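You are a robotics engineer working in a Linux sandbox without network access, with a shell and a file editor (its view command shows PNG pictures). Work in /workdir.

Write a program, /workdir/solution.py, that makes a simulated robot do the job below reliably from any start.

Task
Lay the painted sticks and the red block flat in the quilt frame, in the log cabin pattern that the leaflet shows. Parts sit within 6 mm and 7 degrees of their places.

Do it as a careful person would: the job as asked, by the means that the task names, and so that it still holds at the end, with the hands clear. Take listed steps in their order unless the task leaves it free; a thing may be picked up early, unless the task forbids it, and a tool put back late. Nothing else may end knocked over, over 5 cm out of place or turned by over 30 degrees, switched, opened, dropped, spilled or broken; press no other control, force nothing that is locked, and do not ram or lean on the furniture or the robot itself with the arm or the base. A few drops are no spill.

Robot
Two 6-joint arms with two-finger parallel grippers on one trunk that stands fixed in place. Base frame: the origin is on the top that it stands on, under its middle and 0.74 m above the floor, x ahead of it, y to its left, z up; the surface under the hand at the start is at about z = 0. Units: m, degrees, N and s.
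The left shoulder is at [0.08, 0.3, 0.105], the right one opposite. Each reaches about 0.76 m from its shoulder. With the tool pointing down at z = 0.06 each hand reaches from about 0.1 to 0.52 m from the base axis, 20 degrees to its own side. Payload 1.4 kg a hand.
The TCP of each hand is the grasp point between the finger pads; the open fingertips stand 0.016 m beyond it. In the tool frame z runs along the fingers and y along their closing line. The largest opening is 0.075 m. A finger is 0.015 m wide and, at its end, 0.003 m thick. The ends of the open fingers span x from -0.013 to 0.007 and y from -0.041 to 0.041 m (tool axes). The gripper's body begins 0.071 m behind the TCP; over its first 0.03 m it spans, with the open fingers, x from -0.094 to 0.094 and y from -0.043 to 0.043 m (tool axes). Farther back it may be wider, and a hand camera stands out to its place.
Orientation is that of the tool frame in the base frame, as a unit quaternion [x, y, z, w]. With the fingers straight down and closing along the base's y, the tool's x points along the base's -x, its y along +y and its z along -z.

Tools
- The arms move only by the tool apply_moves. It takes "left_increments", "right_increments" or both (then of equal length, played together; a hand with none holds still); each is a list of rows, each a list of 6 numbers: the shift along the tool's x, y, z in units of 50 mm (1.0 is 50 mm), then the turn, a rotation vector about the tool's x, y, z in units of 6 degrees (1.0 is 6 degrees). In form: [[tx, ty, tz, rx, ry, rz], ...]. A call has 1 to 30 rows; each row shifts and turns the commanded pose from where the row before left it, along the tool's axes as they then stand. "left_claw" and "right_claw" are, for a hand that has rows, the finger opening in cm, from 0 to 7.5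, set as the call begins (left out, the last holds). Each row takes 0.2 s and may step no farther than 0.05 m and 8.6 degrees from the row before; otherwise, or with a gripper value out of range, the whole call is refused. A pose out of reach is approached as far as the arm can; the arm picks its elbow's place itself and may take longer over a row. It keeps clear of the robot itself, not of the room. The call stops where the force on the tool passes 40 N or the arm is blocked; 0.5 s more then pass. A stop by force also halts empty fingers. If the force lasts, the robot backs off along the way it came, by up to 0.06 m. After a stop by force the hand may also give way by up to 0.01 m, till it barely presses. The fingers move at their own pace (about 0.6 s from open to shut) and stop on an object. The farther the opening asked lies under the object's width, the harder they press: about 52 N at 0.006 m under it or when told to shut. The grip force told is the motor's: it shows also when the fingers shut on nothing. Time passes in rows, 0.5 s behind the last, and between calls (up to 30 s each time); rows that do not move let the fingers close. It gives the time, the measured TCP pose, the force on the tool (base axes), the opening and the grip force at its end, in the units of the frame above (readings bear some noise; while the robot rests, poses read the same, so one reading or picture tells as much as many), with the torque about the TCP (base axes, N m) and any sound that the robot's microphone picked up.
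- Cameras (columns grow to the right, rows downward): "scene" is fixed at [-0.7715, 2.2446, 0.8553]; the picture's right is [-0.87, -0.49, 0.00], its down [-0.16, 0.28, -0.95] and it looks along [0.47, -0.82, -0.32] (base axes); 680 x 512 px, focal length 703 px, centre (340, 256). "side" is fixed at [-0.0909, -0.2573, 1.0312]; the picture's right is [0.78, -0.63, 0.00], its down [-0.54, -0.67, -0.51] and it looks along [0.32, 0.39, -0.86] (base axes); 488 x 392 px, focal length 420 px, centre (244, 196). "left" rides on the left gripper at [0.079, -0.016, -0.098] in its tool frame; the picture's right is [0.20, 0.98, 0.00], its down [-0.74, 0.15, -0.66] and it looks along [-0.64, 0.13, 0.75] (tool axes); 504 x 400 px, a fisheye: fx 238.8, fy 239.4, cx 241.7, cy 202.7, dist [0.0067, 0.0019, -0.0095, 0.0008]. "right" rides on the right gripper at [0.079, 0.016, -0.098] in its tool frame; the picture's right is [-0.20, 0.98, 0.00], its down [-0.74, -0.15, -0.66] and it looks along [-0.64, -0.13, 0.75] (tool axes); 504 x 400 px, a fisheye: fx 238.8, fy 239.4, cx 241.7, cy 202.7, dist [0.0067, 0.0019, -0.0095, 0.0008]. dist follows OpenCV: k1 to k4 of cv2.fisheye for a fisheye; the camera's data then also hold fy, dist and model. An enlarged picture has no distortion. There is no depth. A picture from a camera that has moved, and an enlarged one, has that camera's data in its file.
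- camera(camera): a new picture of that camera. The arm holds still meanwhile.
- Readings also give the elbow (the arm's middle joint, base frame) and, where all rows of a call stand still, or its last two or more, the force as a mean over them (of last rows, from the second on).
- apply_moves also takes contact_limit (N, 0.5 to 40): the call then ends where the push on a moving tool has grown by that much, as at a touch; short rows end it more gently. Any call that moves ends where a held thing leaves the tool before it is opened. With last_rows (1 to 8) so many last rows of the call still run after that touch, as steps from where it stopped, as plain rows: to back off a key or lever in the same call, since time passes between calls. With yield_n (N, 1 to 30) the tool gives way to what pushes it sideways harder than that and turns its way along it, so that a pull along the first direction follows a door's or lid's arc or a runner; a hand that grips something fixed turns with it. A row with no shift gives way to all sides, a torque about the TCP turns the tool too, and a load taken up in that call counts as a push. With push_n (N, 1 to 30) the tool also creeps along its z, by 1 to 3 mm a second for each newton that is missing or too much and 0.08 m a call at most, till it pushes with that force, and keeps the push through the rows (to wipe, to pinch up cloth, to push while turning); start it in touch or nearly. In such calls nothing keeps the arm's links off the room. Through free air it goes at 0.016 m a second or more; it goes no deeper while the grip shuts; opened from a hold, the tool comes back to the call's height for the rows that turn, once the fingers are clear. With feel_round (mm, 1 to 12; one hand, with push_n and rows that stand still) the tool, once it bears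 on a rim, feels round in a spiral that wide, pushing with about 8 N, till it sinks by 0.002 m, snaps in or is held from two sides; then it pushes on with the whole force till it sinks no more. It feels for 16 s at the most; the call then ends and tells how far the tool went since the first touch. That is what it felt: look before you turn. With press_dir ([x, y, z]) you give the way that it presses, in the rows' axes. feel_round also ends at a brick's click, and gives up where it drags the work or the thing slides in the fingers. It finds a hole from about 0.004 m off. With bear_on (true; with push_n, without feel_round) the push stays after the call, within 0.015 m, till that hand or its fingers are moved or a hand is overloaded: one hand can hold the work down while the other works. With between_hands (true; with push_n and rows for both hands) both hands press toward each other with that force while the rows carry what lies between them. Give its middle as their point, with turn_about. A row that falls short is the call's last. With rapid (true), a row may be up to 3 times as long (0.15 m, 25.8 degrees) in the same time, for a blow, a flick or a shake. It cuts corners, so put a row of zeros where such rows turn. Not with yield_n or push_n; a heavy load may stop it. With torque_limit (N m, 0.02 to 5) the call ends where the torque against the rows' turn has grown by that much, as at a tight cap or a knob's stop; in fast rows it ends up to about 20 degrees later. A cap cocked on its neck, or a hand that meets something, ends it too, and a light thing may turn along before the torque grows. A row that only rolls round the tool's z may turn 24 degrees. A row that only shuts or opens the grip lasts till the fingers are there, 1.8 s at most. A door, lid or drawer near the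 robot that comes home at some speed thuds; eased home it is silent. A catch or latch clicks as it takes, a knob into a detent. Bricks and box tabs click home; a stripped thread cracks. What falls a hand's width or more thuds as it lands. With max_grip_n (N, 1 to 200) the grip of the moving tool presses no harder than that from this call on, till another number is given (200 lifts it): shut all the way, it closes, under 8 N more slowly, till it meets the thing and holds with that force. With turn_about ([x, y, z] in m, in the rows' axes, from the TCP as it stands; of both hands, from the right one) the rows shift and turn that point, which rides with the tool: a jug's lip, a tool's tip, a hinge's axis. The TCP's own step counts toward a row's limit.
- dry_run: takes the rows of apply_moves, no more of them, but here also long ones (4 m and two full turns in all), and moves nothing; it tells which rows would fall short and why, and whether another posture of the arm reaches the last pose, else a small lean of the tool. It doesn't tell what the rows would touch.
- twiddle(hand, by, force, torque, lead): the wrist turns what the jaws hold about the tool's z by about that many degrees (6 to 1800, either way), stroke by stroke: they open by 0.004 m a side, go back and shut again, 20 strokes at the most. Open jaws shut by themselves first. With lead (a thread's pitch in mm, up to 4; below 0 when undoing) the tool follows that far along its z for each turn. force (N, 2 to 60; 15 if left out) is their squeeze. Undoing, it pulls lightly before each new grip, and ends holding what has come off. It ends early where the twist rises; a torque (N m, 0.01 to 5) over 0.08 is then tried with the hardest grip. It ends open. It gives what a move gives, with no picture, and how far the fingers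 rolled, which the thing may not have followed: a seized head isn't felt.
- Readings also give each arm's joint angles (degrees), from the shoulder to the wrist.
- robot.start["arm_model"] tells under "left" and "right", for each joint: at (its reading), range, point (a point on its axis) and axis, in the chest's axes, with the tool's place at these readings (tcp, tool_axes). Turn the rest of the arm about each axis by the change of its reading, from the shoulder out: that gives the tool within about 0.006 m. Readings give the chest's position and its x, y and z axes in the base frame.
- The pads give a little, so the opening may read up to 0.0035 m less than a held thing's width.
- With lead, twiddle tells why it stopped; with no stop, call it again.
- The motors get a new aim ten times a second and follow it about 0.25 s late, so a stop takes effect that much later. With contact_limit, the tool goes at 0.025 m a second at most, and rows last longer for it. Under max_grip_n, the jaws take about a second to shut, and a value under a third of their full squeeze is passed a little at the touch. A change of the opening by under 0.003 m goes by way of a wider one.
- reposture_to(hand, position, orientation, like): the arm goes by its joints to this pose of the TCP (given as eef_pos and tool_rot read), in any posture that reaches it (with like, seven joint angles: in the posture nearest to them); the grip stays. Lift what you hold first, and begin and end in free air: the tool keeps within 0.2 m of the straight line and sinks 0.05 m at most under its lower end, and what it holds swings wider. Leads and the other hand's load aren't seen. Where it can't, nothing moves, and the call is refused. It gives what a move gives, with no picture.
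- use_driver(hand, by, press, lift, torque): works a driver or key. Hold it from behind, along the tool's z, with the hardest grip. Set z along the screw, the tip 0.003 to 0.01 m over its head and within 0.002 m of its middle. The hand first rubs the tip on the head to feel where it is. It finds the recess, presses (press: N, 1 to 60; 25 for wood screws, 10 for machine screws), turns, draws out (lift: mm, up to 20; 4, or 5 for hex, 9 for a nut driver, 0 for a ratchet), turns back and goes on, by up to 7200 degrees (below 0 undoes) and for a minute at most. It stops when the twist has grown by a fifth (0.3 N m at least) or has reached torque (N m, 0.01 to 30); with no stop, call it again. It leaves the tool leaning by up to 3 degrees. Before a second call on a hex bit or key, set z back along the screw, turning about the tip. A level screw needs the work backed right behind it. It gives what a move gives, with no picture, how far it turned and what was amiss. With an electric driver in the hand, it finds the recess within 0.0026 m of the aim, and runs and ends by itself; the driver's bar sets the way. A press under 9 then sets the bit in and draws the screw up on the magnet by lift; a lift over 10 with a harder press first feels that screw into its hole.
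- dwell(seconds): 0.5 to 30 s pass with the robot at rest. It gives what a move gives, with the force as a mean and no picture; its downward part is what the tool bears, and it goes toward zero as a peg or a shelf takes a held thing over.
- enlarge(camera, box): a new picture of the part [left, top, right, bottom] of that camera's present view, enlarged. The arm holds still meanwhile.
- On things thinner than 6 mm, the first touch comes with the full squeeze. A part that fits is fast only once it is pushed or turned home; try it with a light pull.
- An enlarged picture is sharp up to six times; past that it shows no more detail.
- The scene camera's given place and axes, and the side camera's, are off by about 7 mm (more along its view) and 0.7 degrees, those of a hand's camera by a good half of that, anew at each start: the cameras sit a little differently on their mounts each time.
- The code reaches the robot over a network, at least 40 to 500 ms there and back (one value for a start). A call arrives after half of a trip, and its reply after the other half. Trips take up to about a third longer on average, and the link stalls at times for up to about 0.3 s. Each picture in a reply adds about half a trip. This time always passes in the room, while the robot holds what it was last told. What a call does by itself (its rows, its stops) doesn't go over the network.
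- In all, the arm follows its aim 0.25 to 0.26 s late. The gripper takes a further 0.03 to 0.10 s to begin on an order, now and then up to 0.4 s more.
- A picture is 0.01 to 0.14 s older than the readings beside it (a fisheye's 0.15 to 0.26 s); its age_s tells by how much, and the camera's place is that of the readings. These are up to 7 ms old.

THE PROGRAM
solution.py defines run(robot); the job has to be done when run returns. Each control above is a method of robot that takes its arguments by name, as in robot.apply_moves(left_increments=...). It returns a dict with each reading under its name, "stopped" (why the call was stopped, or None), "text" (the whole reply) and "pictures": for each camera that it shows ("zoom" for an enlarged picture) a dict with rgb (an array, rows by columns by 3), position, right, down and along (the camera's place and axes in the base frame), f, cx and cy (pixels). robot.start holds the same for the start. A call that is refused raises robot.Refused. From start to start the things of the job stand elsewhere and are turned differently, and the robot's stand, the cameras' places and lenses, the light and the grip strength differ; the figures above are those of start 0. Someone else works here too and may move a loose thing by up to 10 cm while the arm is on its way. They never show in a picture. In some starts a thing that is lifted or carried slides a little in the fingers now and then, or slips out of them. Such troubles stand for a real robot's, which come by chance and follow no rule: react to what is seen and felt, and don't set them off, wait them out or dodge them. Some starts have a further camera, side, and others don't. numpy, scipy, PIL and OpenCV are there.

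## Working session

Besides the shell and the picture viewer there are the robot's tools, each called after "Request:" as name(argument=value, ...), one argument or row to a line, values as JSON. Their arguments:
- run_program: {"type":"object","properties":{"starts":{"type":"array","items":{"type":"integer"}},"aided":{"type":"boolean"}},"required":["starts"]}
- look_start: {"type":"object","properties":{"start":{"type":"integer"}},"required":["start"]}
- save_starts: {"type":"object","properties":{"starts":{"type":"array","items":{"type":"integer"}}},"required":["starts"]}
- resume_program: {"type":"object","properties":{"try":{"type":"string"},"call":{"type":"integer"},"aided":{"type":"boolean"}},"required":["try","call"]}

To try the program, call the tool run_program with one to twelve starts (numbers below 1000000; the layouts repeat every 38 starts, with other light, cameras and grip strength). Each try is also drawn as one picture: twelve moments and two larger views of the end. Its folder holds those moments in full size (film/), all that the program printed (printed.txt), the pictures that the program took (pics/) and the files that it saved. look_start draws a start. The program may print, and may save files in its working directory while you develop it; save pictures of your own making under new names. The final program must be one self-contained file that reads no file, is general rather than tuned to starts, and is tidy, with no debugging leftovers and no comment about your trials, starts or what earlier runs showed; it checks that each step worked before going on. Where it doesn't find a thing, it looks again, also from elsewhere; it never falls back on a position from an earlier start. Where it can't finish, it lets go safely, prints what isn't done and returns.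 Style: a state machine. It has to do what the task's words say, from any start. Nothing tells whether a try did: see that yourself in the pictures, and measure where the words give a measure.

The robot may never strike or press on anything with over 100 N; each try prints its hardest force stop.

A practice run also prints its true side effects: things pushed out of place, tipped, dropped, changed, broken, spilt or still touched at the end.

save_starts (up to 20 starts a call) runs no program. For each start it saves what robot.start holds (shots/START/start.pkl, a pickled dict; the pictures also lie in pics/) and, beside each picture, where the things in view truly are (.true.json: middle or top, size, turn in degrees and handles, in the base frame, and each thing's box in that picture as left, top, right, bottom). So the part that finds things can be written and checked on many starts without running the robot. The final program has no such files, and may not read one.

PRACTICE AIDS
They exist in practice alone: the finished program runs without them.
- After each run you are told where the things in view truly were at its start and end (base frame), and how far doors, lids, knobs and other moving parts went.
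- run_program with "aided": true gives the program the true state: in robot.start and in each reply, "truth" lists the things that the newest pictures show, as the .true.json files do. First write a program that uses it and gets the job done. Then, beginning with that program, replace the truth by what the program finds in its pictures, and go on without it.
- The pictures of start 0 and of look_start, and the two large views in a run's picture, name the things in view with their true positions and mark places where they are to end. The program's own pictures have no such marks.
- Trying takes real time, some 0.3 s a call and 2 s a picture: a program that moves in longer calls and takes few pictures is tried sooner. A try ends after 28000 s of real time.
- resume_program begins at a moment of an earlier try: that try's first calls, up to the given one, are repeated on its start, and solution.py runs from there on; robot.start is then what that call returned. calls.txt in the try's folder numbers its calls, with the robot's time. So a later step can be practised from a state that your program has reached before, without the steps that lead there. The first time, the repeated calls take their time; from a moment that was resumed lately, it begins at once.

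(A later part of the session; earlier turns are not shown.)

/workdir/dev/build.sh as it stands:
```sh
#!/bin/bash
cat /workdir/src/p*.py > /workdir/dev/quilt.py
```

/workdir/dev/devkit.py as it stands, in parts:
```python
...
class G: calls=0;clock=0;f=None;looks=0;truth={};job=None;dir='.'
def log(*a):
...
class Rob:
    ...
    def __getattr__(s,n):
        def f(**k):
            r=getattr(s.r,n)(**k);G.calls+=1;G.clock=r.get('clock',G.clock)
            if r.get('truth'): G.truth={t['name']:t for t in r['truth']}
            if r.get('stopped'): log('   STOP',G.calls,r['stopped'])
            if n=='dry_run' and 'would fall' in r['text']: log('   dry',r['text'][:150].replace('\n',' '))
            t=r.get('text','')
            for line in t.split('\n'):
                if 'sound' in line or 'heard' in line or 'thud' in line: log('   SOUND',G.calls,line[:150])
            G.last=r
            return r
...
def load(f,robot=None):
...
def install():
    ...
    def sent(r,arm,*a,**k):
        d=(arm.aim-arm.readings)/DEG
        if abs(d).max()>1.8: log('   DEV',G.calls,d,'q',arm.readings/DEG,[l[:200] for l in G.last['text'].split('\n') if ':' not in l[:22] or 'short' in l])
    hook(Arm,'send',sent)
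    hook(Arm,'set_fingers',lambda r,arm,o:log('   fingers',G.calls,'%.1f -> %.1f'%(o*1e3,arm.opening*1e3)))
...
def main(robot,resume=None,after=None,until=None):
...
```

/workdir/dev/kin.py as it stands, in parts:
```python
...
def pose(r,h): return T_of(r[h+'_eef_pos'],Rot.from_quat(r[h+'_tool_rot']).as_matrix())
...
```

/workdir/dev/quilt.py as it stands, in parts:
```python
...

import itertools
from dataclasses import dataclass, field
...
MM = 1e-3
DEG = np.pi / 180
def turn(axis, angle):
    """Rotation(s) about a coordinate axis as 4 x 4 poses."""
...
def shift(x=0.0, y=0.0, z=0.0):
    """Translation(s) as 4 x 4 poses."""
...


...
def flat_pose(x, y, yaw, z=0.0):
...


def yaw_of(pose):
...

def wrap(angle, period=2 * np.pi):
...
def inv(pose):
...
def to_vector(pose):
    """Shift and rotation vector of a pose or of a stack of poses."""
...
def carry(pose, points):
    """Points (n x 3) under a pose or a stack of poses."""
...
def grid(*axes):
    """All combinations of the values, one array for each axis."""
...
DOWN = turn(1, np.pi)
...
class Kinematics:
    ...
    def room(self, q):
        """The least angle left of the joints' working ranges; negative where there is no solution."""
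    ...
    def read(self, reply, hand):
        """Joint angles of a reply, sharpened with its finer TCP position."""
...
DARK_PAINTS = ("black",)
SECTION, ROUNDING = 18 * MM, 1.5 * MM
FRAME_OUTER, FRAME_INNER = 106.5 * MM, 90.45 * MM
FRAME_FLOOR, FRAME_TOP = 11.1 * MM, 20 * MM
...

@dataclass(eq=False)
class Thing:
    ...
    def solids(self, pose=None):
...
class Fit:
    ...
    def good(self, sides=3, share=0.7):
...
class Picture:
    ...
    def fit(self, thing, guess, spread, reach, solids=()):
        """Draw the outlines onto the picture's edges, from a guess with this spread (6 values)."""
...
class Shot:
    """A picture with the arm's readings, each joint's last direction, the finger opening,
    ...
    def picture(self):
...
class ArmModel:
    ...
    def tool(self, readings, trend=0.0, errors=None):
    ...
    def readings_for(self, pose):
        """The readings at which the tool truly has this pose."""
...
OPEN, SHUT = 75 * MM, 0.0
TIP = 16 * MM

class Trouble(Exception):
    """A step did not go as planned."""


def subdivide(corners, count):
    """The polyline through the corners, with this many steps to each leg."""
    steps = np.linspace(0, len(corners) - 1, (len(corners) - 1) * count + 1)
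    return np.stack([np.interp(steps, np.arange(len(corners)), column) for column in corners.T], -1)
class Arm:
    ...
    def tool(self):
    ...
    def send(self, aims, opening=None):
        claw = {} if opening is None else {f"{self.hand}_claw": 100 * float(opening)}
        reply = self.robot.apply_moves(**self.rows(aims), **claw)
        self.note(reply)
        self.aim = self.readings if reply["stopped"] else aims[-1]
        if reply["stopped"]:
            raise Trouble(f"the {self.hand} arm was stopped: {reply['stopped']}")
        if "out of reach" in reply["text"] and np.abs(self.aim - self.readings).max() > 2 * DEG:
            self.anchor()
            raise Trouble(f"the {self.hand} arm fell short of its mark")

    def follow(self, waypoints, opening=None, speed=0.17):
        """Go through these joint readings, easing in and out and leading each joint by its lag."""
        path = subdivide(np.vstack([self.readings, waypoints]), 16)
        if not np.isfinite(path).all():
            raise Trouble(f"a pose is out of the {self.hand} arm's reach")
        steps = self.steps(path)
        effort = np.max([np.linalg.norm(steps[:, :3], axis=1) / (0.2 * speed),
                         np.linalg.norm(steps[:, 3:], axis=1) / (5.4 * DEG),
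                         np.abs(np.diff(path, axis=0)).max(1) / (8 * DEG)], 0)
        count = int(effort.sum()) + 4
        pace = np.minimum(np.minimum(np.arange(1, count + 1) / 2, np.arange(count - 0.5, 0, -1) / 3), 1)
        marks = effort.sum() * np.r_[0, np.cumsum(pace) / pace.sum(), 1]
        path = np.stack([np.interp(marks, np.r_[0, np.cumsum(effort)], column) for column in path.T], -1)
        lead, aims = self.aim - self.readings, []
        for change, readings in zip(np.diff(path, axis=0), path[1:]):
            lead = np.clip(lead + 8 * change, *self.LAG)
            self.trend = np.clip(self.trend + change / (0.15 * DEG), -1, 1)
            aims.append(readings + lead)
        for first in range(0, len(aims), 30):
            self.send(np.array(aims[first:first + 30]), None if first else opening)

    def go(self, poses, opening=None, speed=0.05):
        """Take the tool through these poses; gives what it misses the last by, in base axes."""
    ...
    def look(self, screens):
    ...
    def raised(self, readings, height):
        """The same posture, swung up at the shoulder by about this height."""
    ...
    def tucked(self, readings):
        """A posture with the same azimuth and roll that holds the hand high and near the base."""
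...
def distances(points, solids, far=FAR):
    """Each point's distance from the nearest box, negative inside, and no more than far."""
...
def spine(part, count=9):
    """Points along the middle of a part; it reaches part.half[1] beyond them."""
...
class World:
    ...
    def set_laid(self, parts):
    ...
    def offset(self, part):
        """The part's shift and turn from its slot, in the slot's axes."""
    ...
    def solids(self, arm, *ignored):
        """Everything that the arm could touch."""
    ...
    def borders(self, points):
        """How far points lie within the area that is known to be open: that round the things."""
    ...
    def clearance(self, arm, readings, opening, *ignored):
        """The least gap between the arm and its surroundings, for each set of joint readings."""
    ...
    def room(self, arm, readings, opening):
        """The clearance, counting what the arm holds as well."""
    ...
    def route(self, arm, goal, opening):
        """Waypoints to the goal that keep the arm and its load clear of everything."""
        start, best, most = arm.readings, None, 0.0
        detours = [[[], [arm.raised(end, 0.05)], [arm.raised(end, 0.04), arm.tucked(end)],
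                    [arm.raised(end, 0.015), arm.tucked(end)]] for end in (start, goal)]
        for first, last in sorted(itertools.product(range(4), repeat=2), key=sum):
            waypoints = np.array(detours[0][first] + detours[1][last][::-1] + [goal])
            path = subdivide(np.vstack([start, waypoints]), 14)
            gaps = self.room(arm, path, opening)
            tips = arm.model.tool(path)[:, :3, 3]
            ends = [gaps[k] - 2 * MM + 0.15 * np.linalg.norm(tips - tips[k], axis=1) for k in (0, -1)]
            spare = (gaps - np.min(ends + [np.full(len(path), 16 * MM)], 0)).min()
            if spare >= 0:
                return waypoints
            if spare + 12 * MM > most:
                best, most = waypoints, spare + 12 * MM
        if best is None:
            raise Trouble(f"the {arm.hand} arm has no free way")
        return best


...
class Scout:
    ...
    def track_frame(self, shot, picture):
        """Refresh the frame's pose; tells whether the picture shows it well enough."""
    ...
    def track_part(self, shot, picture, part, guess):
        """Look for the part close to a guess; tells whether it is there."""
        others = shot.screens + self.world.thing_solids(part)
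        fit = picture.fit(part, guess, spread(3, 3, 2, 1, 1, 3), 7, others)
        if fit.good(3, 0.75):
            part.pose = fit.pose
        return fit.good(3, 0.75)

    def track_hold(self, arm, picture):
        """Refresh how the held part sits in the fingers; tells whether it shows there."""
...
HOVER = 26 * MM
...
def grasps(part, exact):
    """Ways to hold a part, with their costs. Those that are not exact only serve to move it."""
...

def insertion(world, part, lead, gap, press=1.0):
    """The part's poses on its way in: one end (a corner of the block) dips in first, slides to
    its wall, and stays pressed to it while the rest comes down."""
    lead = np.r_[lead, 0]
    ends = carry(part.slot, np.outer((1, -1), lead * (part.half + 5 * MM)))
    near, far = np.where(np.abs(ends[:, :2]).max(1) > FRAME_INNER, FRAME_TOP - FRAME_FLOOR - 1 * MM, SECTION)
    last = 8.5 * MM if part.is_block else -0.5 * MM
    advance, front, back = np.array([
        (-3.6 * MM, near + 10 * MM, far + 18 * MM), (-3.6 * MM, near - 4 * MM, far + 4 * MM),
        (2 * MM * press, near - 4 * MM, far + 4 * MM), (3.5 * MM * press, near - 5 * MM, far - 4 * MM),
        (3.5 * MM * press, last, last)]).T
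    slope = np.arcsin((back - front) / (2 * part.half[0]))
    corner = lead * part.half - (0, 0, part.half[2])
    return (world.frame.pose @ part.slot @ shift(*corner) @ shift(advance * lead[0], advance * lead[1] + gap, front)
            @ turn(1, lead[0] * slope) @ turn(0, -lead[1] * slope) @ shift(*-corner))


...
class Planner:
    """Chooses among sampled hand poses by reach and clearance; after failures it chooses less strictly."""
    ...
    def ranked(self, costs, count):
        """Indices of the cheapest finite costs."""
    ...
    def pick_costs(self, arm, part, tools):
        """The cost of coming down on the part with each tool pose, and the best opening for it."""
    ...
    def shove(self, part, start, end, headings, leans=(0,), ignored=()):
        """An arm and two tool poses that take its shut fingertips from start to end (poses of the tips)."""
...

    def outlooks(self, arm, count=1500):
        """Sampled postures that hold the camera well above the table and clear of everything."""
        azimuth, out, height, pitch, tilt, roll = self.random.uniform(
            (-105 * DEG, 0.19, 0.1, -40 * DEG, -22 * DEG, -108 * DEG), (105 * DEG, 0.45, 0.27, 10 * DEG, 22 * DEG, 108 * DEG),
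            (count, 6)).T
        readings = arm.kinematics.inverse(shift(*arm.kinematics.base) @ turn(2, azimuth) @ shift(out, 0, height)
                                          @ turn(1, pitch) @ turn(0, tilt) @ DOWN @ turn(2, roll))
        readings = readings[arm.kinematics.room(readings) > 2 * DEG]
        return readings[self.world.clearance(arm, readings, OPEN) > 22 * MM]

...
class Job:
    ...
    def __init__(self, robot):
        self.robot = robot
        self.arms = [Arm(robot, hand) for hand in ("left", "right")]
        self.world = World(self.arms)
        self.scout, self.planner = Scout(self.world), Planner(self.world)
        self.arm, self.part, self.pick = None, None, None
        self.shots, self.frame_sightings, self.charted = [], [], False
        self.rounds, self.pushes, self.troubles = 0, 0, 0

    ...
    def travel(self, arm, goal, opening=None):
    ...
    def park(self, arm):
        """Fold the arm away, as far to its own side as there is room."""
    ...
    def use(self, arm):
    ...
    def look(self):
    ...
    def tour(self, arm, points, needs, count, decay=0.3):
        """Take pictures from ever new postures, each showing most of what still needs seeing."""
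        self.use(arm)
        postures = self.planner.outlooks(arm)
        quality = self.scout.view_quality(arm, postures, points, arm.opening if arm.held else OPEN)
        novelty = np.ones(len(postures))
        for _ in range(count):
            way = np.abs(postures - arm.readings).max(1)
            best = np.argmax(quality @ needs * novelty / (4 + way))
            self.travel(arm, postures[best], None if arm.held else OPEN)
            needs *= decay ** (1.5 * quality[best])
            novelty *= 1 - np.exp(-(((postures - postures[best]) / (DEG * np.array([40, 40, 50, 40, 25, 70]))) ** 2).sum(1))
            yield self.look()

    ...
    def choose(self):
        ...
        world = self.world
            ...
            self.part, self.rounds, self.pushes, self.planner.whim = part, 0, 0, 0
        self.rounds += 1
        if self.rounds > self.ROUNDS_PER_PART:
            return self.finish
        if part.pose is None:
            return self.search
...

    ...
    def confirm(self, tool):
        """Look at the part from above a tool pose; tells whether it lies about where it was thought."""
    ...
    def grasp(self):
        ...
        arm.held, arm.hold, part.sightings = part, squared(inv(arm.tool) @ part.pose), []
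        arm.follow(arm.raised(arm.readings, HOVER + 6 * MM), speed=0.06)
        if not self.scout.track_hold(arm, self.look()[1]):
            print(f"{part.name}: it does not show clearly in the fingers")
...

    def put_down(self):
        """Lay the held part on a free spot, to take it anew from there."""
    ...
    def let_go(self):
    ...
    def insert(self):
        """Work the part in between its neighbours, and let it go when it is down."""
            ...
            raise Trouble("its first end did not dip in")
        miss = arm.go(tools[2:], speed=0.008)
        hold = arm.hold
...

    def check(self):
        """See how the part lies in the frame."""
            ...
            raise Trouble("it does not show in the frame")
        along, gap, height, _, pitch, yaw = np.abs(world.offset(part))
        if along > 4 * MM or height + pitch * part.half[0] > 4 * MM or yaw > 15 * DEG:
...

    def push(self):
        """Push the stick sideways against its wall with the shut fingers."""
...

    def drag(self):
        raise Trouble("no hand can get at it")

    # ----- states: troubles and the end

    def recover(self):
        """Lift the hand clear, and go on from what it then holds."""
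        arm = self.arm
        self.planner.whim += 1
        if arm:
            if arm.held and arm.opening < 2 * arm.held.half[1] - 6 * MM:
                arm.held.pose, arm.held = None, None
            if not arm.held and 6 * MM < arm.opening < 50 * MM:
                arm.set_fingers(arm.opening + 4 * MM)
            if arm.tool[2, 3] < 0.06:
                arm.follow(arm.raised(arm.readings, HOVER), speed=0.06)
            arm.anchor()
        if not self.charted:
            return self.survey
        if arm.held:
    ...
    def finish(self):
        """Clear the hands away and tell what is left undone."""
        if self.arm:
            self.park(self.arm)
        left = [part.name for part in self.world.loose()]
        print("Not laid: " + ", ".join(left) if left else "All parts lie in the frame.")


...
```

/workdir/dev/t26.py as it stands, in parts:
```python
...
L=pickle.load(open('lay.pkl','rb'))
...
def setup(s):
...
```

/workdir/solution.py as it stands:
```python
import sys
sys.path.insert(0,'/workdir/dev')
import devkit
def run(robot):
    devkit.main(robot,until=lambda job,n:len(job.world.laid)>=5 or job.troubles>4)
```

View /workdir/v/a.png

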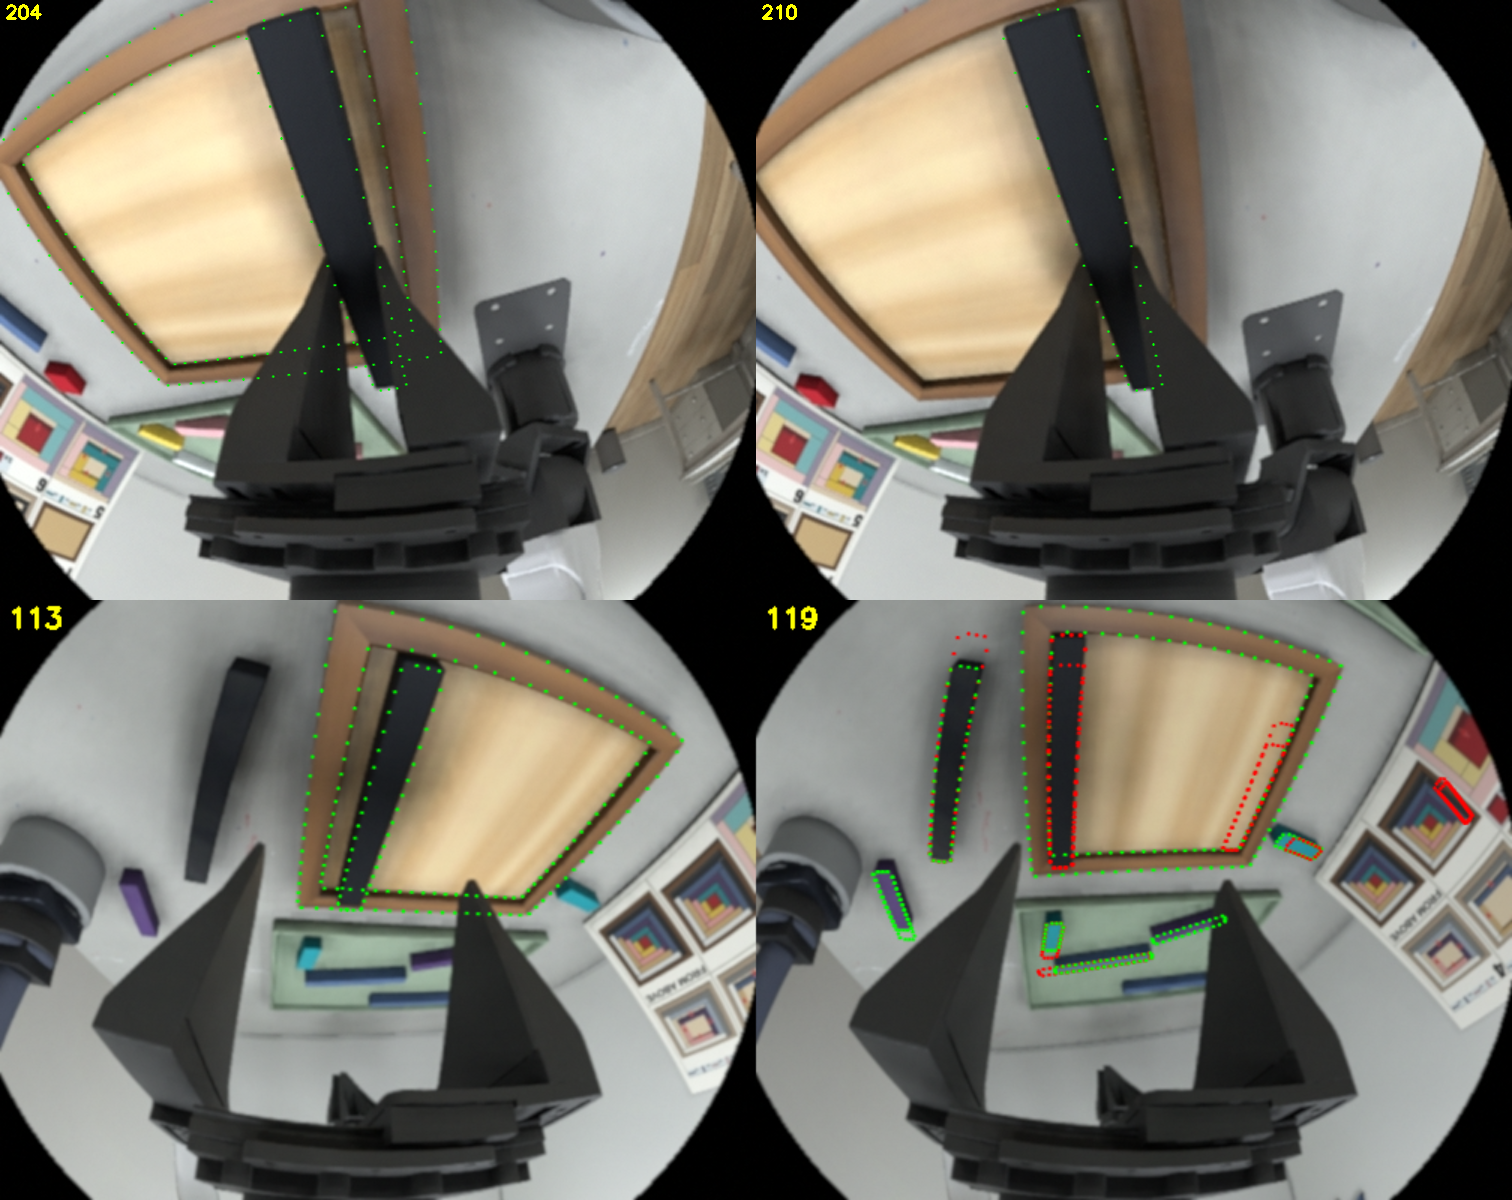

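```bash
cd /workdir; cat > dev/ofs.py <<'E'
from lib import *
import devkit,quilt,os
def job_at(run,n):
    d=glob.glob(f'/workdir/runs/{run}*')[0]+'/st/'
    f=max((f for f in glob.glob(d+'s*.pkl') if int(f.split('/s')[-1].split('_')[0])<=n),key=os.path.getmtime)
    return devkit.load(f)[2],d
def shot_at(job,d,n):
    s=pickle.load(open(d+f'l{n}.shot','rb'));rgb=cv2.imread(d+f'l{n}.png')[...,::-1].copy()
    arm=next(a for a in job.arms if a.hand==s['hand']);arm.readings,arm.trend,arm.opening=s['readings'],s['trend'],s['opening']
    sh=Shot(arm.model,rgb,s['readings'],s['trend'],s['opening'],s['screens']);sh.truth=s['truth'];return arm,sh,sh.picture()
E
cat > dev/t29.py <<'E'
from ofs import *
job,d=job_at('015_start5',210)
for n in (204,210,212,230,234):
    if n>220: job,d=job_at('015_start5',229)
    arm,sh,p=shot_at(job,d,n);w=job.world
    job.scout.track_hold(arm,p);was=w.frame.pose;print(n,job.scout.track_frame(sh,p),to_vector(inv(was)@w.frame.pose)*U)
    job.part.pose=arm.tool@arm.hold;print('   ',w.offset(job.part)*U)
job,d=job_at('015_start7',31)
print(sorted(glob.glob(d+'l4*.png')))
arm,sh,p=shot_at(job,d,45);w=job.world
print(arm.readings/DEG,w.clearance(arm,arm.readings[None],OPEN),[a.rest/DEG for a in job.arms])
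goals=np.array([arm.tucked(np.r_[-az*DEG,np.zeros(5)]) for az in (40,20,0)]);print(w.clearance(arm,goals,OPEN))
path=subdivide(np.array([arm.readings,arm.tucked(arm.readings),goals[2]]),10);print(w.room(arm,path,OPEN)*1e3,w.borders(arm.model.tool(path)[:,:3,3]))
E
cd dev; python t29.py
```

```text
204 True [-0. -0.  0. -0.  0. -0.]
    [ 1.8  9.  24.4  0.3 -2.2  0.7]
210 True [-1.5  0.1 -0.9 -0.  -0.   0.2]
    [-0.9 12.4  6.1  0.3 -0.4  0.1]Traceback (most recent call last):
  File "/workdir/dev/t29.py", line 5, in <module>
    arm,sh,p=shot_at(job,d,n);w=job.world
             ~~~~~~~^^^^^^^^^
  File "/workdir/dev/ofs.py", line 8, in shot_at
    s=pickle.load(open(d+f'l{n}.shot','rb'));rgb=cv2.imread(d+f'l{n}.png')[...,::-1].copy()
                  ~~~~^^^^^^^^^^^^^^^^^^^^^
FileNotFoundError: [Errno 2] No such file or directory: '/workdir/runs/015_start5/st/l212.shot'
```

```bash
cd /workdir/dev; sed -i 's/(204,210,212,230,234)/(213,230,234)/' t29.py; python t29.py
```

```text
213 True [-1.7  0.  -0.7 -0.1  0.1  0.2]
    [-3.6 12.2 25.1  0.4  2.4  0. ]
230 True [ 0.5 -0.3 -0.1  0.   0.1 -0.2]
    [-2.5  9.  22.1  0.2  2.5  0.3]
234 True [-2.   0.3  0.3 -0.  -0.1  0.2]
    [ 0.9 12.5  0.8  0.1  0.9  0.2]
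['/workdir/runs/015_start7/st/l40.png', '/workdir/runs/015_start7/st/l43.png', '/workdir/runs/015_start7/st/l45.png']
[ 12.7 -38.4 128.7  55.8 -26.7 -91.5] [0.] [array([-0.2, -0.7, 89.5, 83.6,  0.1, -0.2]), array([-0.2, -0.2, 89. , 83.4,  0.1, -0.2])]
[-0.2 -0.1  0. ]
[25.  24.7 21.8 19.2 17.1 15.5 14.4 13.7 13.4 13.7 14.3 11.2  3.6 -4.4 -7.5 -5.8  0.5 10.9 24.8 25.  25. ] [0.1 0.1 0.1 0.1 0.1 0.1 0.1 0.1 0.1 0.1 0.1 0.1 0.1 0.1 0.1 0.1 0.1 0.1 0.1 0.1 0.1]
```

```bash
cd /workdir/dev; cat > t29.py <<'E'
from ofs import *
job,d=job_at('015_start7',31)
arm,sh,p=shot_at(job,d,45);w=job.world
goal=arm.tucked(np.zeros(6))
path=subdivide(np.array([arm.tucked(arm.readings),goal]),10)
for q in path:
    pts=carry(arm.model.tool(q),HAND_SKIN);print(q/DEG,arm.model.tool(q)[:3,3]*1e3,distances(pts,w.solids(arm)).min()*1e3,w.borders(pts).min()*1e3,pts[:,1].min())
print(w.start_area)
E
python t29.py; grep -h "out of reach" -r ../runs/015_start5/ --include=*.txt | head
```

```text
[ 12.7  -0.4  89.3  83.2   0.  -91.5] [ 364.  -276.1  135.2] 30.0 19.32362844658786 -0.3865391102310794
[ 11.4  -0.4  89.3  83.2   0.  -82.3] [ 357.6 -283.9  134.2] 30.0 16.232569034173196 -0.38963016964349406
[ 10.2  -0.4  89.3  83.2   0.  -73.2] [ 351.  -290.3  133.2] 30.0 8.573118786974643 -0.3972896198906926
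[  8.9  -0.4  89.3  83.2   0.  -64. ] [ 344.3 -295.3  132.2] 30.0 0.598423865180886 -0.40526431481248637
[  7.6  -0.4  89.3  83.2   0.  -54.9] [ 338.  -298.9  131.3] 30.0 -2.4797832230807892 -0.40834252190074805
[  6.4  -0.4  89.3  83.2   0.  -45.7] [ 332.1 -301.3  130.5] 30.0 -0.763255609541158 -0.4066259942872084
[  5.1  -0.4  89.3  83.2   0.  -36.6] [ 327.  -302.5  129.9] 30.0 5.487623443652279 -0.400375115234015
[  3.8  -0.4  89.3  83.2   0.  -27.4] [ 322.8 -302.8  129.3] 30.0 15.862518540157023 -0.39000022013751023
[  2.5  -0.4  89.3  83.2   0.  -18.3] [ 319.7 -302.4  128.9] 30.0 29.814764719695297 -0.37604797395797196
[ 1.3 -0.4 89.3 83.2  0.  -9.1] [ 317.8 -301.4  128.7] 30.0 46.67948546198036 -0.3591832532156869
[ 0.  -0.4 89.3 83.2  0.   0. ] [ 317.1 -300.2  128.6] 30.0 60.693978254130364 -0.3451687604235369
[[ 0.3 -0.4  0. ]
 [ 0.5  0.4  0.2]]
```

```bash
cd /workdir; cat > dev/sub.py <<'E'
def sub(f,a,b,n=1):
    f='/workdir/'+(f if '/' in f else next('src/'+x for x in __import__('os').listdir('/workdir/src') if x.startswith('p'+f)))
    s=open(f).read();assert s.count(a)>=1,(f,a);open(f,'w').write(s.replace(a,b) if n==0 else s.replace(a,b,n))
def between(f,a,b,new):
    f='/workdir/'+(f if '/' in f else next('src/'+x for x in __import__('os').listdir('/workdir/src') if x.startswith('p'+f)))
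    s=open(f).read();i=s.index(a);j=s.index(b,i+1) if b else len(s);open(f,'w').write(s[:i]+new+s[j:])
E
cd dev; python - <<'E'
from sub import *
sub('dev/devkit.py',"                if 'sound' in line","                if 'out of reach' in line and n!='dry_run': log('   SHORT',G.calls,line[line.index(':')+1:][:150],'q',r.get(line.split()[0]+'_joint angles'))\n                if 'sound' in line")
sub('dev/devkit.py',"if abs(d).max()>1.8: log('   DEV',G.calls,d,'q',arm.readings/DEG,[l[:200] for l in G.last['text'].split('\\n') if ':' not in l[:22] or 'short' in l])","if abs(d).max()>2.5: log('   DEV',G.calls,d,'q',arm.readings/DEG)")
sub('60','''class Trouble(Exception):
    """A step did not go as planned."""
''','''class Trouble(Exception):
    """A step did not go as planned."""


class NoWay(Trouble):
    """An arm could not get to where it was sent, but touched nothing."""
''')
sub('60','raise Trouble(f"the {self.hand} arm fell','raise NoWay(f"the {self.hand} arm fell')
sub('60','raise Trouble(f"a pose is out','raise NoWay(f"a pose is out')
sub('70','raise Trouble(f"the {arm.hand} arm has no free','raise NoWay(f"the {arm.hand} arm has no free')
between('70',"        detours = [","            waypoints = np.array",'''        detours = [[[], [arm.raised(end, 0.05)], [arm.raised(end, 0.04), arm.tucked(end)],
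                    [arm.raised(end, 0.015), arm.tucked(end)],
                    [arm.raised(end, 0.03), arm.tucked(end), arm.tucked(end * (1, 1, 1, 1, 1, 0))]]
                   for end in (start, goal)]
        for first, last in sorted(itertools.product(range(5), repeat=2), key=sum):
''')
sub('90','''            self.travel(arm, postures[best], None if arm.held else OPEN)
            needs *= decay ** (1.5 * quality[best])
            novelty *= 1 - np.exp(-(((postures - postures[best]) / (DEG * np.array([40, 40, 50, 40, 25, 70]))) ** 2).sum(1))
''','''            apart = (postures - postures[best]) / (DEG * np.array([40, 40, 50, 40, 25, 70]))
            novelty *= 1 - np.exp(-(apart ** 2).sum(1))
            with contextlib.suppress(NoWay):
                self.travel(arm, postures[best], None if arm.held else OPEN)
                needs *= decay ** (1.5 * quality[best])
''')
sub('00','import itertools','import contextlib\nimport itertools')
E
sed -n 1,12p ../runs/015_start5/calls.txt; ls ../runs/015_start5
```

```text
1 0.9 s reposture_to
2 3.3 s apply_moves
3 4.1 s reposture_to
4 6.2 s apply_moves
5 9.8 s apply_moves
6 9.9 s camera
7 12.3 s apply_moves
8 13.1 s reposture_to
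9 13.8 s reposture_to
10 16.4 s apply_moves
11 16.4 s camera
12 19.7 s apply_moves
calls.txt
film
film.png
log.txt
pics
printed.txt
solution.py
st
```

```bash
cd /workdir/dev; ./build.sh; sed -i "s/cl=lambda a:.*/cl=lambda a:setattr(a,'link_solids',lambda q:[])/" t26.py; cat > t30.py <<'E'
from t26 import *
for s in range(38):
    w=setup(s);P=Planner(w)
    for a in w.arms: a.link_solids=lambda q:[]
    for p in w.parts:
        if p.pose is not None:
            a=min(w.arms,key=lambda a:np.linalg.norm(p.pose[:2,3]-a.kinematics.base));v=p.pose[:2,3]-a.kinematics.base;r=np.linalg.norm(v)
            if r>.54:
                hb,bc=grasps(p,False);c=min((P.pick_costs(a,p,p.pose@hb)[0]+bc).min() for a in w.arms)
                if c>12: print(s,p.name,a.hand,p.pose[:3,3]*1e3,'r %.0f'%(r*1e3),'off radial %.0f'%(wrap(yaw_of(p.pose)-np.arctan2(v[1],v[0]),p.period)/DEG),'%.0f'%c,'frame y',L[s]['quilt frame']['centre'][1])
        w.set_laid(w.laid+[p])
E
python t30.py; python -c "
from t26 import *
w=setup(0);k=w.arms[0].kinematics;print(k.links,k.tcp,k.shoulder,k.low/DEG,k.high/DEG)"
```

```text
0 short beige stick left [507. 845.   9.] r 705 off radial -65 inf frame y 0.299
0 short yellow stick left [645. 752.   9.] r 739 off radial -79 inf frame y 0.299
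0 red block left [662. 561.   9.] r 656 off radial 24 inf frame y 0.299
4 long pink stick left [614. 601.   9.] r 630 off radial 53 inf frame y 0.26
6 long yellow stick left [605. 670.   9.] r 659 off radial -68 inf frame y 0.214
11 long beige stick left [611. 620.   9.] r 637 off radial 49 inf frame y 0.288
12 long pink stick left [668. 711.   9.] r 734 off radial 57 inf frame y 0.277
15 red block left [635. 667.   9.] r 682 off radial 24 inf frame y 0.218
18 long pink stick left [533. 827.   9.] r 708 off radial -27 inf frame y 0.287
21 long pink stick left [648. 564.   9.] r 645 off radial 83 inf frame y 0.173
25 long white stick left [664. 517.   9.] r 642 off radial 60 inf frame y 0.168
26 long yellow stick left [593. 577.   9.] r 601 off radial 60 inf frame y 0.245
27 short beige stick left [658. 518.   9.] r 636 off radial 45 inf frame y 0.179
28 short white stick left [630. 663.   9.] r 676 off radial 75 inf frame y 0.186
33 short teal stick left [521.  17.   9.] r 541 off radial -56 13 frame y 0.29
37 short white stick left [466. 872.   9.] r 702 off radial -79 inf frame y 0.302
37 long yellow stick left [641. 677.   9.] r 693 off radial -50 inf frame y 0.302
[0.26 0.25 0.07] [ 0.04 -0.    0.17] (np.float64(0.020000999975001255), np.float64(0.1049)) [-167.    -81.99   12.    -68.24  -82.   -112.  ] [142.   112.01 155.23  95.76  82.   112.  ]
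```

```bash
cd /workdir/dev; python - <<'E'
from sub import *
between('80','def insertion(','@dataclass','''def ledges(part, lead):
    """How high above the frame's floor the rim or the neighbour stands at the leading and the other end."""
    ends = carry(part.slot, np.outer((1, -1), np.r_[lead, 0] * (part.half + 5 * MM)))
    return np.where(np.abs(ends[:, :2]).max(1) > FRAME_INNER, FRAME_TOP - FRAME_FLOOR - 1 * MM, SECTION)


def insertion(world, part, lead, gap, press=1.0):
    """The part's poses on its way in: one end (a corner of the block) dips in first, slides to
    its wall, and stays pressed to it while the other end comes down."""
    near, far = ledges(part, lead)
    over = far + 3.5 * MM + 0.04 * part.half[0]
    last = 8.5 * MM if part.is_block else -1 * MM
    advance, front, back = np.array([
        (-3.6 * MM, near + 10 * MM, over + 14 * MM), (-3.6 * MM, near - 4 * MM, over),
        (2 * MM * press, near - 4 * MM, over), (2.5 * MM * press, near - 5.5 * MM, far - 5.5 * MM),
        (0, last, last)]).T
    slope = np.arcsin((back - front) / (2 * part.half[0]))
    corner = np.r_[lead, -1] * part.half
    return (world.frame.pose @ part.slot @ shift(*corner) @ shift(advance * lead[0], advance * lead[1] + gap, front)
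            @ turn(1, lead[0] * slope) @ turn(0, -lead[1] * slope) @ shift(*-corner))


''')
sub('80','''    def outlooks(self''','''    def tug(self, part):
        """An arm, and the tool poses with which its shut fingers draw the part to a handier place."""
        centre = part.pose[:3, 3]
        arm = min(self.world.arms, key=lambda arm: abs(np.linalg.norm(centre[:2] - arm.kinematics.base) - 0.36))
        bearing, length = grid(DEG * np.arange(0, 360, 15), np.arange(0.03, 0.14, 0.025))
        moves = np.linspace(0, 1, 6)[:, None] * (length * [np.cos(bearing), np.sin(bearing), 0 * length]).T[:, None]
        sweep = carry(part.pose, spine(part)) + moves[:, :, None]
        room = distances(sweep, self.world.solids(arm, part)).min(-1) - part.half[1]
        reach = np.linalg.norm((centre + moves[:, -1])[:, :2] - arm.kinematics.base, axis=1)
        costs = 100 * np.maximum(np.abs(reach - 0.36) - 0.14, 0) - 150 * room[:, -1] + 5 * length
        costs[room.min(1) < np.minimum(room[:, 0], 6 * MM) - 1 * MM] = np.inf
        for index, in self.ranked(costs, 30):
            # Best hook the fingertips behind the part; failing that, bear on its top.
            way = moves[index, -1] / length[index]
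            edge = np.min(part.half[:2] / (np.abs(way @ part.pose[:3, :2]) + 1e-9))
            for behind in (edge + 9 * MM, 0, 5 * MM - edge):
                tools = self.stroke(arm, part, centre + moves[index] - behind * way + (0, 0, part.half[2] - 7 * MM))
                if tools is not None:
                    return arm, tools
        raise Trouble("no hand can get at it")

    def stroke(self, arm, part, tips):
        """Tool poses that take the shut fingertips through these points, leaning no more than they must."""
        x, y = (tips[:, :2] - arm.kinematics.base).T
        rolls, pitches = DEG * np.array([-90, -45, 0, 45, 90]), DEG * np.arange(0, 68, 4)
        tools = ((shift(*tips.T) @ turn(2, np.arctan2(y, x)))[:, None] @ turn(1, -pitches) @ DOWN
                 @ turn(2, rolls)[:, None, None] @ shift(0, 0, -TIP))
        costs = self.costs(arm, tools, SHUT, part) + 2 * pitches
        for roll, in self.ranked(costs.min(2).max(1), 1):
            return tools[roll, np.arange(len(tips)), costs[roll].argmin(1)]

    def outlooks(self''')
sub('75','''        if fit.good(3, 0.75):
            part.pose = fit.pose
        return fit.good(3, 0.75)
''','''        found = fit.good(2, 0.85) if part.paint in DARK_PAINTS else fit.good(3, 0.7)
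        if found:
            part.pose = fit.pose
        return found
''')
between('90','''        miss = arm.go(tools[2:], speed=0.008)''','''    def check(self)''','''        miss = arm.go(tools[2:4], speed=0.008)
        # Ease off the wall for the last way down, or friction would hold it up.
        lead = (world.frame.pose @ part.slot)[:3, :2] * way[0]
        eased = lead @ np.clip(lead.T @ miss + 2 * MM, -2.5 * MM, 2.5 * MM)
        arm.go(shift(*eased) @ tools[4], speed=0.015)
        scout.track_hold(arm, self.look()[1])
        ends = carry(inv(world.frame.pose @ part.slot) @ arm.tool @ arm.hold,
                     np.outer((1, -1), np.r_[way[0], 0] * part.half))
        if np.any(ends[:, 2] > ledges(part, way[0]) - 3 * MM):
            raise Trouble("it did not go down")
        self.let_go()
        part.pose = world.frame.pose @ part.slot @ shift(y=way[1])
        self.pushes = 0
        return self.press if part.is_block else self.check

''')
between('90','''        along, gap, height''','''    def push(self)''','''        along, gap, height, roll, pitch, yaw = np.abs(world.offset(part))
        if along > 4 * MM or yaw > 15 * DEG or self.pushes > 4:
            return self.choose
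        if height + pitch * part.half[0] + roll * part.half[1] > 4 * MM:
            return self.press if self.pushes < 2 else self.choose
        if gap + yaw * part.half[0] > (1.2 + self.pushes) * MM and not part.is_block:
            return self.push
        world.set_laid(world.laid + [part])
        return self.choose

    def press(self):
        """Press the part down with the shut fingers, where it stands highest."""
        part = self.part
        self.pushes += 1
        points = carry(part.pose, spine(part, 3) * 0.7 + (0, 0, part.half[2]))
        top = points[1] if part.is_block else points[points[:, 2].argmax()]
        tips = flat_pose(*top[:2], yaw_of(part.pose), FRAME_FLOOR + SECTION + 4 * MM)
        arm, (_, end) = self.planner.shove(part, shift(z=HOVER) @ tips, tips, np.arange(4) * np.pi / 2)
        self.use(arm)
        self.travel(arm, arm.model.readings_for(shift(z=HOVER) @ end), SHUT)
        arm.go(shift(z=-10 * MM) @ end, speed=0.02)
        arm.go(shift(z=HOVER) @ end)
        part.pose = flat_pose(*part.pose[:2, 3], yaw_of(part.pose), part.slot[2, 3])
        return self.check

''')
between('90','''    def drag(self)''','''    # ----- states: troubles''','''    def drag(self):
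        """Draw a part that no hand can grasp where it lies to a place where one can."""
        part = self.part
        arm, tools = self.planner.tug(part)
        self.use(arm)
        if not self.confirm(tools[0]):
            return self.choose
        arm, tools = self.planner.tug(part)
        self.use(arm)
        self.travel(arm, arm.raised(arm.model.readings_for(tools[0]), HOVER), SHUT)
        arm.go(tools[0], speed=0.03)
        arm.go(tools[1:], speed=0.04)
        arm.follow(arm.raised(arm.readings, HOVER + 6 * MM), speed=0.06)
        start, end = carry(tools[[0, -1]], [(0, 0, TIP)])[:, 0]
        part.pose, part.sightings = shift(*(end - start)) @ part.pose, []
        self.confirm(tools[-1])
        return self.choose

''')
sub('90','''            self.rounds += 1
            self.scout.track_hold(arm, self.look()[1])
            return self.bring if self.rounds % 3 else self.put_down
''','''            self.rounds, self.tries = self.rounds + 1, self.tries + 1
            self.scout.track_hold(arm, self.look()[1])
            if self.rounds <= self.ROUNDS_PER_PART:
                return self.bring if self.tries % 3 else self.put_down
            return self.finish
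''')
sub('90','self.rounds, self.pushes, self.troubles = 0, 0, 0','self.rounds, self.tries, self.pushes, self.troubles = 0, 0, 0, 0')
sub('90','''        arm.follow(arm.raised(arm.readings, HOVER + 6 * MM), speed=0.06)
        if not self.scout''','''        self.tries = 0
        arm.follow(arm.raised(arm.readings, HOVER + 6 * MM), speed=0.06)
        if not self.scout''')
sub('90','''        if self.arm:
            self.park(self.arm)
        left''','''        if self.arm and self.arm.held:
            self.put_down()
        if self.arm:
            self.park(self.arm)
        left''')
E
./build.sh; cat > t31.py <<'E'
from t26 import *
for s in (0,4,6,11,12,15,18,21,25,26,27,28,37):
    w=setup(s);P=Planner(w)
    for a in w.arms: a.link_solids=lambda q:[]
    for p in w.parts:
        if p.pose is not None:
            for k in range(3):
                a=min(w.arms,key=lambda a:np.linalg.norm(p.pose[:2,3]-a.kinematics.base));v=p.pose[:2,3]-a.kinematics.base;r=np.linalg.norm(v)
                if r<.5:break
                hb,bc=grasps(p,False);c=min((P.pick_costs(a,p,p.pose@hb)[0]+bc).min() for a in w.arms)
                if np.isfinite(c):
                    if k: print('    ok r %.0f c %.0f'%(r*1e3,c))
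                    break
                t0=time.time()
                try: a,T=P.tug(p)
                except Trouble: print(s,p.name,'FAIL');break
                tips=carry(T,[(0,0,TIP)])[:,0]
                print(s,p.name,'r %.0f'%(r*1e3),'tip-c',(tips[0]-p.pose[:3,3])*1e3,'move',(tips[-1]-tips[0])[:2]*1e3,'pitch',np.arccos(-T[:,2,2])/DEG,'roll %.0f'%(a.model.readings_for(T[0])[5]/DEG),'%.1fs'%(time.time()-t0))
                p.pose=shift(*(tips[-1]-tips[0]))@p.pose
        w.set_laid(w.laid+[p])
E
python t31.py
```

```text
0 short beige stick r 705 tip-c [19.01 10.98  2.  ] move [-112.58  -65.  ] pitch [56. 48. 44. 36. 32. 24.] roll -88 0.0s
    ok r 585 c 3
0 short yellow stick r 739 tip-c [12.74 12.74  2.  ] move [-91.92 -91.92] pitch [64. 56. 48. 44. 36. 32.] roll -88 0.0s
    ok r 611 c 8
0 red block FAIL
4 long pink stick r 630 tip-c [17.69 10.21  2.  ] move [-69.28 -40.  ] pitch [44. 40. 36. 40. 28. 44.] roll 43 0.0s
    ok r 550 c 2
6 long yellow stick r 659 tip-c [35.4  -9.48  2.  ] move [-125.57   33.65] pitch [44. 40. 36. 32. 28. 24.] roll 87 0.0s
    ok r 582 c 5
11 long beige stick r 637 tip-c [0. 0. 2.] move [-69.28 -40.  ] pitch [40. 40. 36. 32. 28. 24.] roll -0 0.1s
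    ok r 557 c 3
12 long pink stick r 734 tip-c [17.65  4.73  2.  ] move [-125.57  -33.65] pitch [60. 56. 48. 44. 36. 32.] roll -88 0.0s
    ok r 612 c 6
15 red block r 682 tip-c [19.38 19.38  2.  ] move [-91.92 -91.92] pitch [52. 44. 36. 32. 28. 20.] roll 87 0.0s
    ok r 556 c 2
18 long pink stick r 708 tip-c [47.25 27.28  2.  ] move [-112.58  -65.  ] pitch [64. 60. 52. 44. 40. 32.] roll 88 0.0s
    ok r 586 c 2
21 long pink stick r 645 tip-c [13.57 13.57  2.  ] move [-91.92 -91.92] pitch [40. 32. 28. 24. 16. 44.] roll 86 0.0s
    ok r 525 c 2
25 long white stick r 642 tip-c [18.29  4.9   2.  ] move [-125.57  -33.65] pitch [44. 40. 32. 28. 24. 16.] roll 43 0.1s
    ok r 512 c 1
26 long yellow stick r 601 tip-c [15.87 15.87  2.  ] move [-56.57 -56.57] pitch [36. 36. 32. 28. 24. 24.] roll -0 0.1s
    ok r 525 c 2
27 short beige stick r 636 tip-c [21.38 12.35  2.  ] move [-112.58  -65.  ] pitch [44. 40. 36. 32. 24. 20.] roll 0 0.0s
    ok r 509 c 1
28 short white stick r 676 tip-c [ 6.73 25.1   2.  ] move [ -33.65 -125.57] pitch [48. 40. 36. 32. 28. 24.] roll -87 0.0s
    ok r 586 c 5
37 short white stick r 702 tip-c [31.13  0.    2.  ] move [-130.    0.] pitch [52. 48. 44. 40. 40. 36.] roll 87 0.0s
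37 short white stick r 635 tip-c [17.43 10.06  2.  ] move [-112.58  -65.  ] pitch [36. 32. 28. 24. 16. 12.] roll 86 0.0s
    ok r 533 c 2
37 long yellow stick r 693 tip-c [18.45 10.65  2.  ] move [-69.28 -40.  ] pitch [48. 48. 40. 36. 36. 28.] roll 87 0.5s
    ok r 613 c 4
```

```bash
cd /workdir/dev; python - <<'E'
from sub import *
between('80','''        rolls, pitches = DEG''','''    def outlooks''','''        tilts, rolls = grid(DEG * np.array([-40, -20, 0, 20, 40]), DEG * np.arange(-90, 91, 30))
        pitches = DEG * np.arange(0, 68, 4)
        tools = ((shift(*tips.T) @ turn(2, np.arctan2(y, x)))[:, None] @ turn(1, -pitches) @ DOWN
                 @ (turn(0, tilts) @ turn(2, rolls))[:, None, None] @ shift(0, 0, -TIP))
        costs = self.costs(arm, tools, SHUT, part) + 4 * pitches
        for best, in self.ranked(costs.min(2).max(1) + 3 * np.abs(tilts), 1):
            return tools[best, np.arange(len(tips)), costs[best].argmin(1)]

''')
sub('80','self.ranked(costs, 30)','self.ranked(costs, 20)')
E
./build.sh; sed -i 's/for s in (0,4.*/for s in (0,4,11,21,37):/' t31.py; python t31.py
```

```text
0 short beige stick r 705 tip-c [19.01 10.98  2.  ] move [-112.58  -65.  ] pitch [56. 48. 40. 36. 32. 24.] roll -88 0.1s
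    ok r 585 c 3
0 short yellow stick r 739 tip-c [12.74 12.74  2.  ] move [-91.92 -91.92] pitch [64. 56. 48. 40. 36. 32.] roll -88 0.1s
    ok r 611 c 8
0 red block r 656 tip-c [-19.61   0.     2.  ] move [-105.    0.] pitch [54.65 40.52 37.16 33.93 30.86 27.99] roll -53 0.8s
    ok r 561 c 3
4 long pink stick r 630 tip-c [17.69 10.21  2.  ] move [-69.28 -40.  ] pitch [40.52 37.16 33.93 30.86 27.99 25.41] roll 92 0.2s
    ok r 550 c 2
11 long beige stick r 637 tip-c [18.12 10.46  2.  ] move [-69.28 -40.  ] pitch [44. 40. 36. 32. 32. 28.] roll 28 0.2s
    ok r 557 c 3
21 long pink stick r 645 tip-c [13.57 13.57  2.  ] move [-91.92 -91.92] pitch [36. 32. 28. 20. 16. 36.] roll -86 0.2s
    ok r 525 c 2
37 short white stick r 702 tip-c [31.13  0.    2.  ] move [-130.    0.] pitch [52. 48. 44. 40. 36. 36.] roll 87 0.1s
37 short white stick r 635 tip-c [17.43 10.06  2.  ] move [-112.58  -65.  ] pitch [36. 32. 24. 20. 16. 12.] roll 86 0.2s
    ok r 533 c 2
37 long yellow stick r 693 tip-c [13.57 13.57  2.  ] move [-74.25 -74.25] pitch [51.04 47.47 43.96 40.52 33.93 30.86] roll 92 0.1s
    ok r 590 c 2
```

```bash
cd /workdir; cat > dev/sol_dev.py <<'E'
import sys
sys.path.insert(0,'/workdir/dev')
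import devkit
def run(robot):
    devkit.main(robot,until=lambda job,n:job.troubles>6 or job.rounds>8)
E
cp dev/sol_dev.py solution.py; cat > dev/sum.py <<'E'
import sys,glob,re
for d in sorted(glob.glob('/workdir/runs/'+sys.argv[1]+'*'),key=lambda d:int(d.split('start')[-1])):
    L=open(d+'/log.txt').read().split('\n');print('==',d.split('/')[-1]);seq=[];cur=None
    ab=dict(SEARCH='S',APPROACH='a',GRASP='g',PUT_DOWN='D',BRING='b',FIND_FRAME='F',INSERT='i',CHECK='c',PUSH='p',PRESS='P',DRAG='G',RECOVER='R',INSPECT='I',SURVEY='V',CALIBRATE='K',CHART='H',NUDGE='N',LOCATE='L')
    for l in L:
        m=re.match(r'(\d+) t=(\d+) cpu=(\d+) ([A-Z_]+) ?(\w+)? ?(\w+)?',l)
        if m:
            n=m[5] and m[5][0]+m[6][:3]
            if m[4]!='CHOOSE' and n!=cur: cur=n;seq.append(f' {n}@{m[1]}:')
            seq.append(ab.get(m[4],''))
        elif 'TROUBLE' in l: seq.append('['+l.split('TROUBLE ')[1][-28:]+']')
        elif 'SHORT' in l: seq.append('<'+l.split('SHORT ')[1][:110]+'>' if len(sys.argv)>2 else '<s>')
        elif 'SOUND' in l: seq.append('<snd>')
        elif l.startswith(('END','TRUTH','Traceback')): seq.append('\n'+l)
    print(''.join(seq))
E
```

```text
(no output)
```

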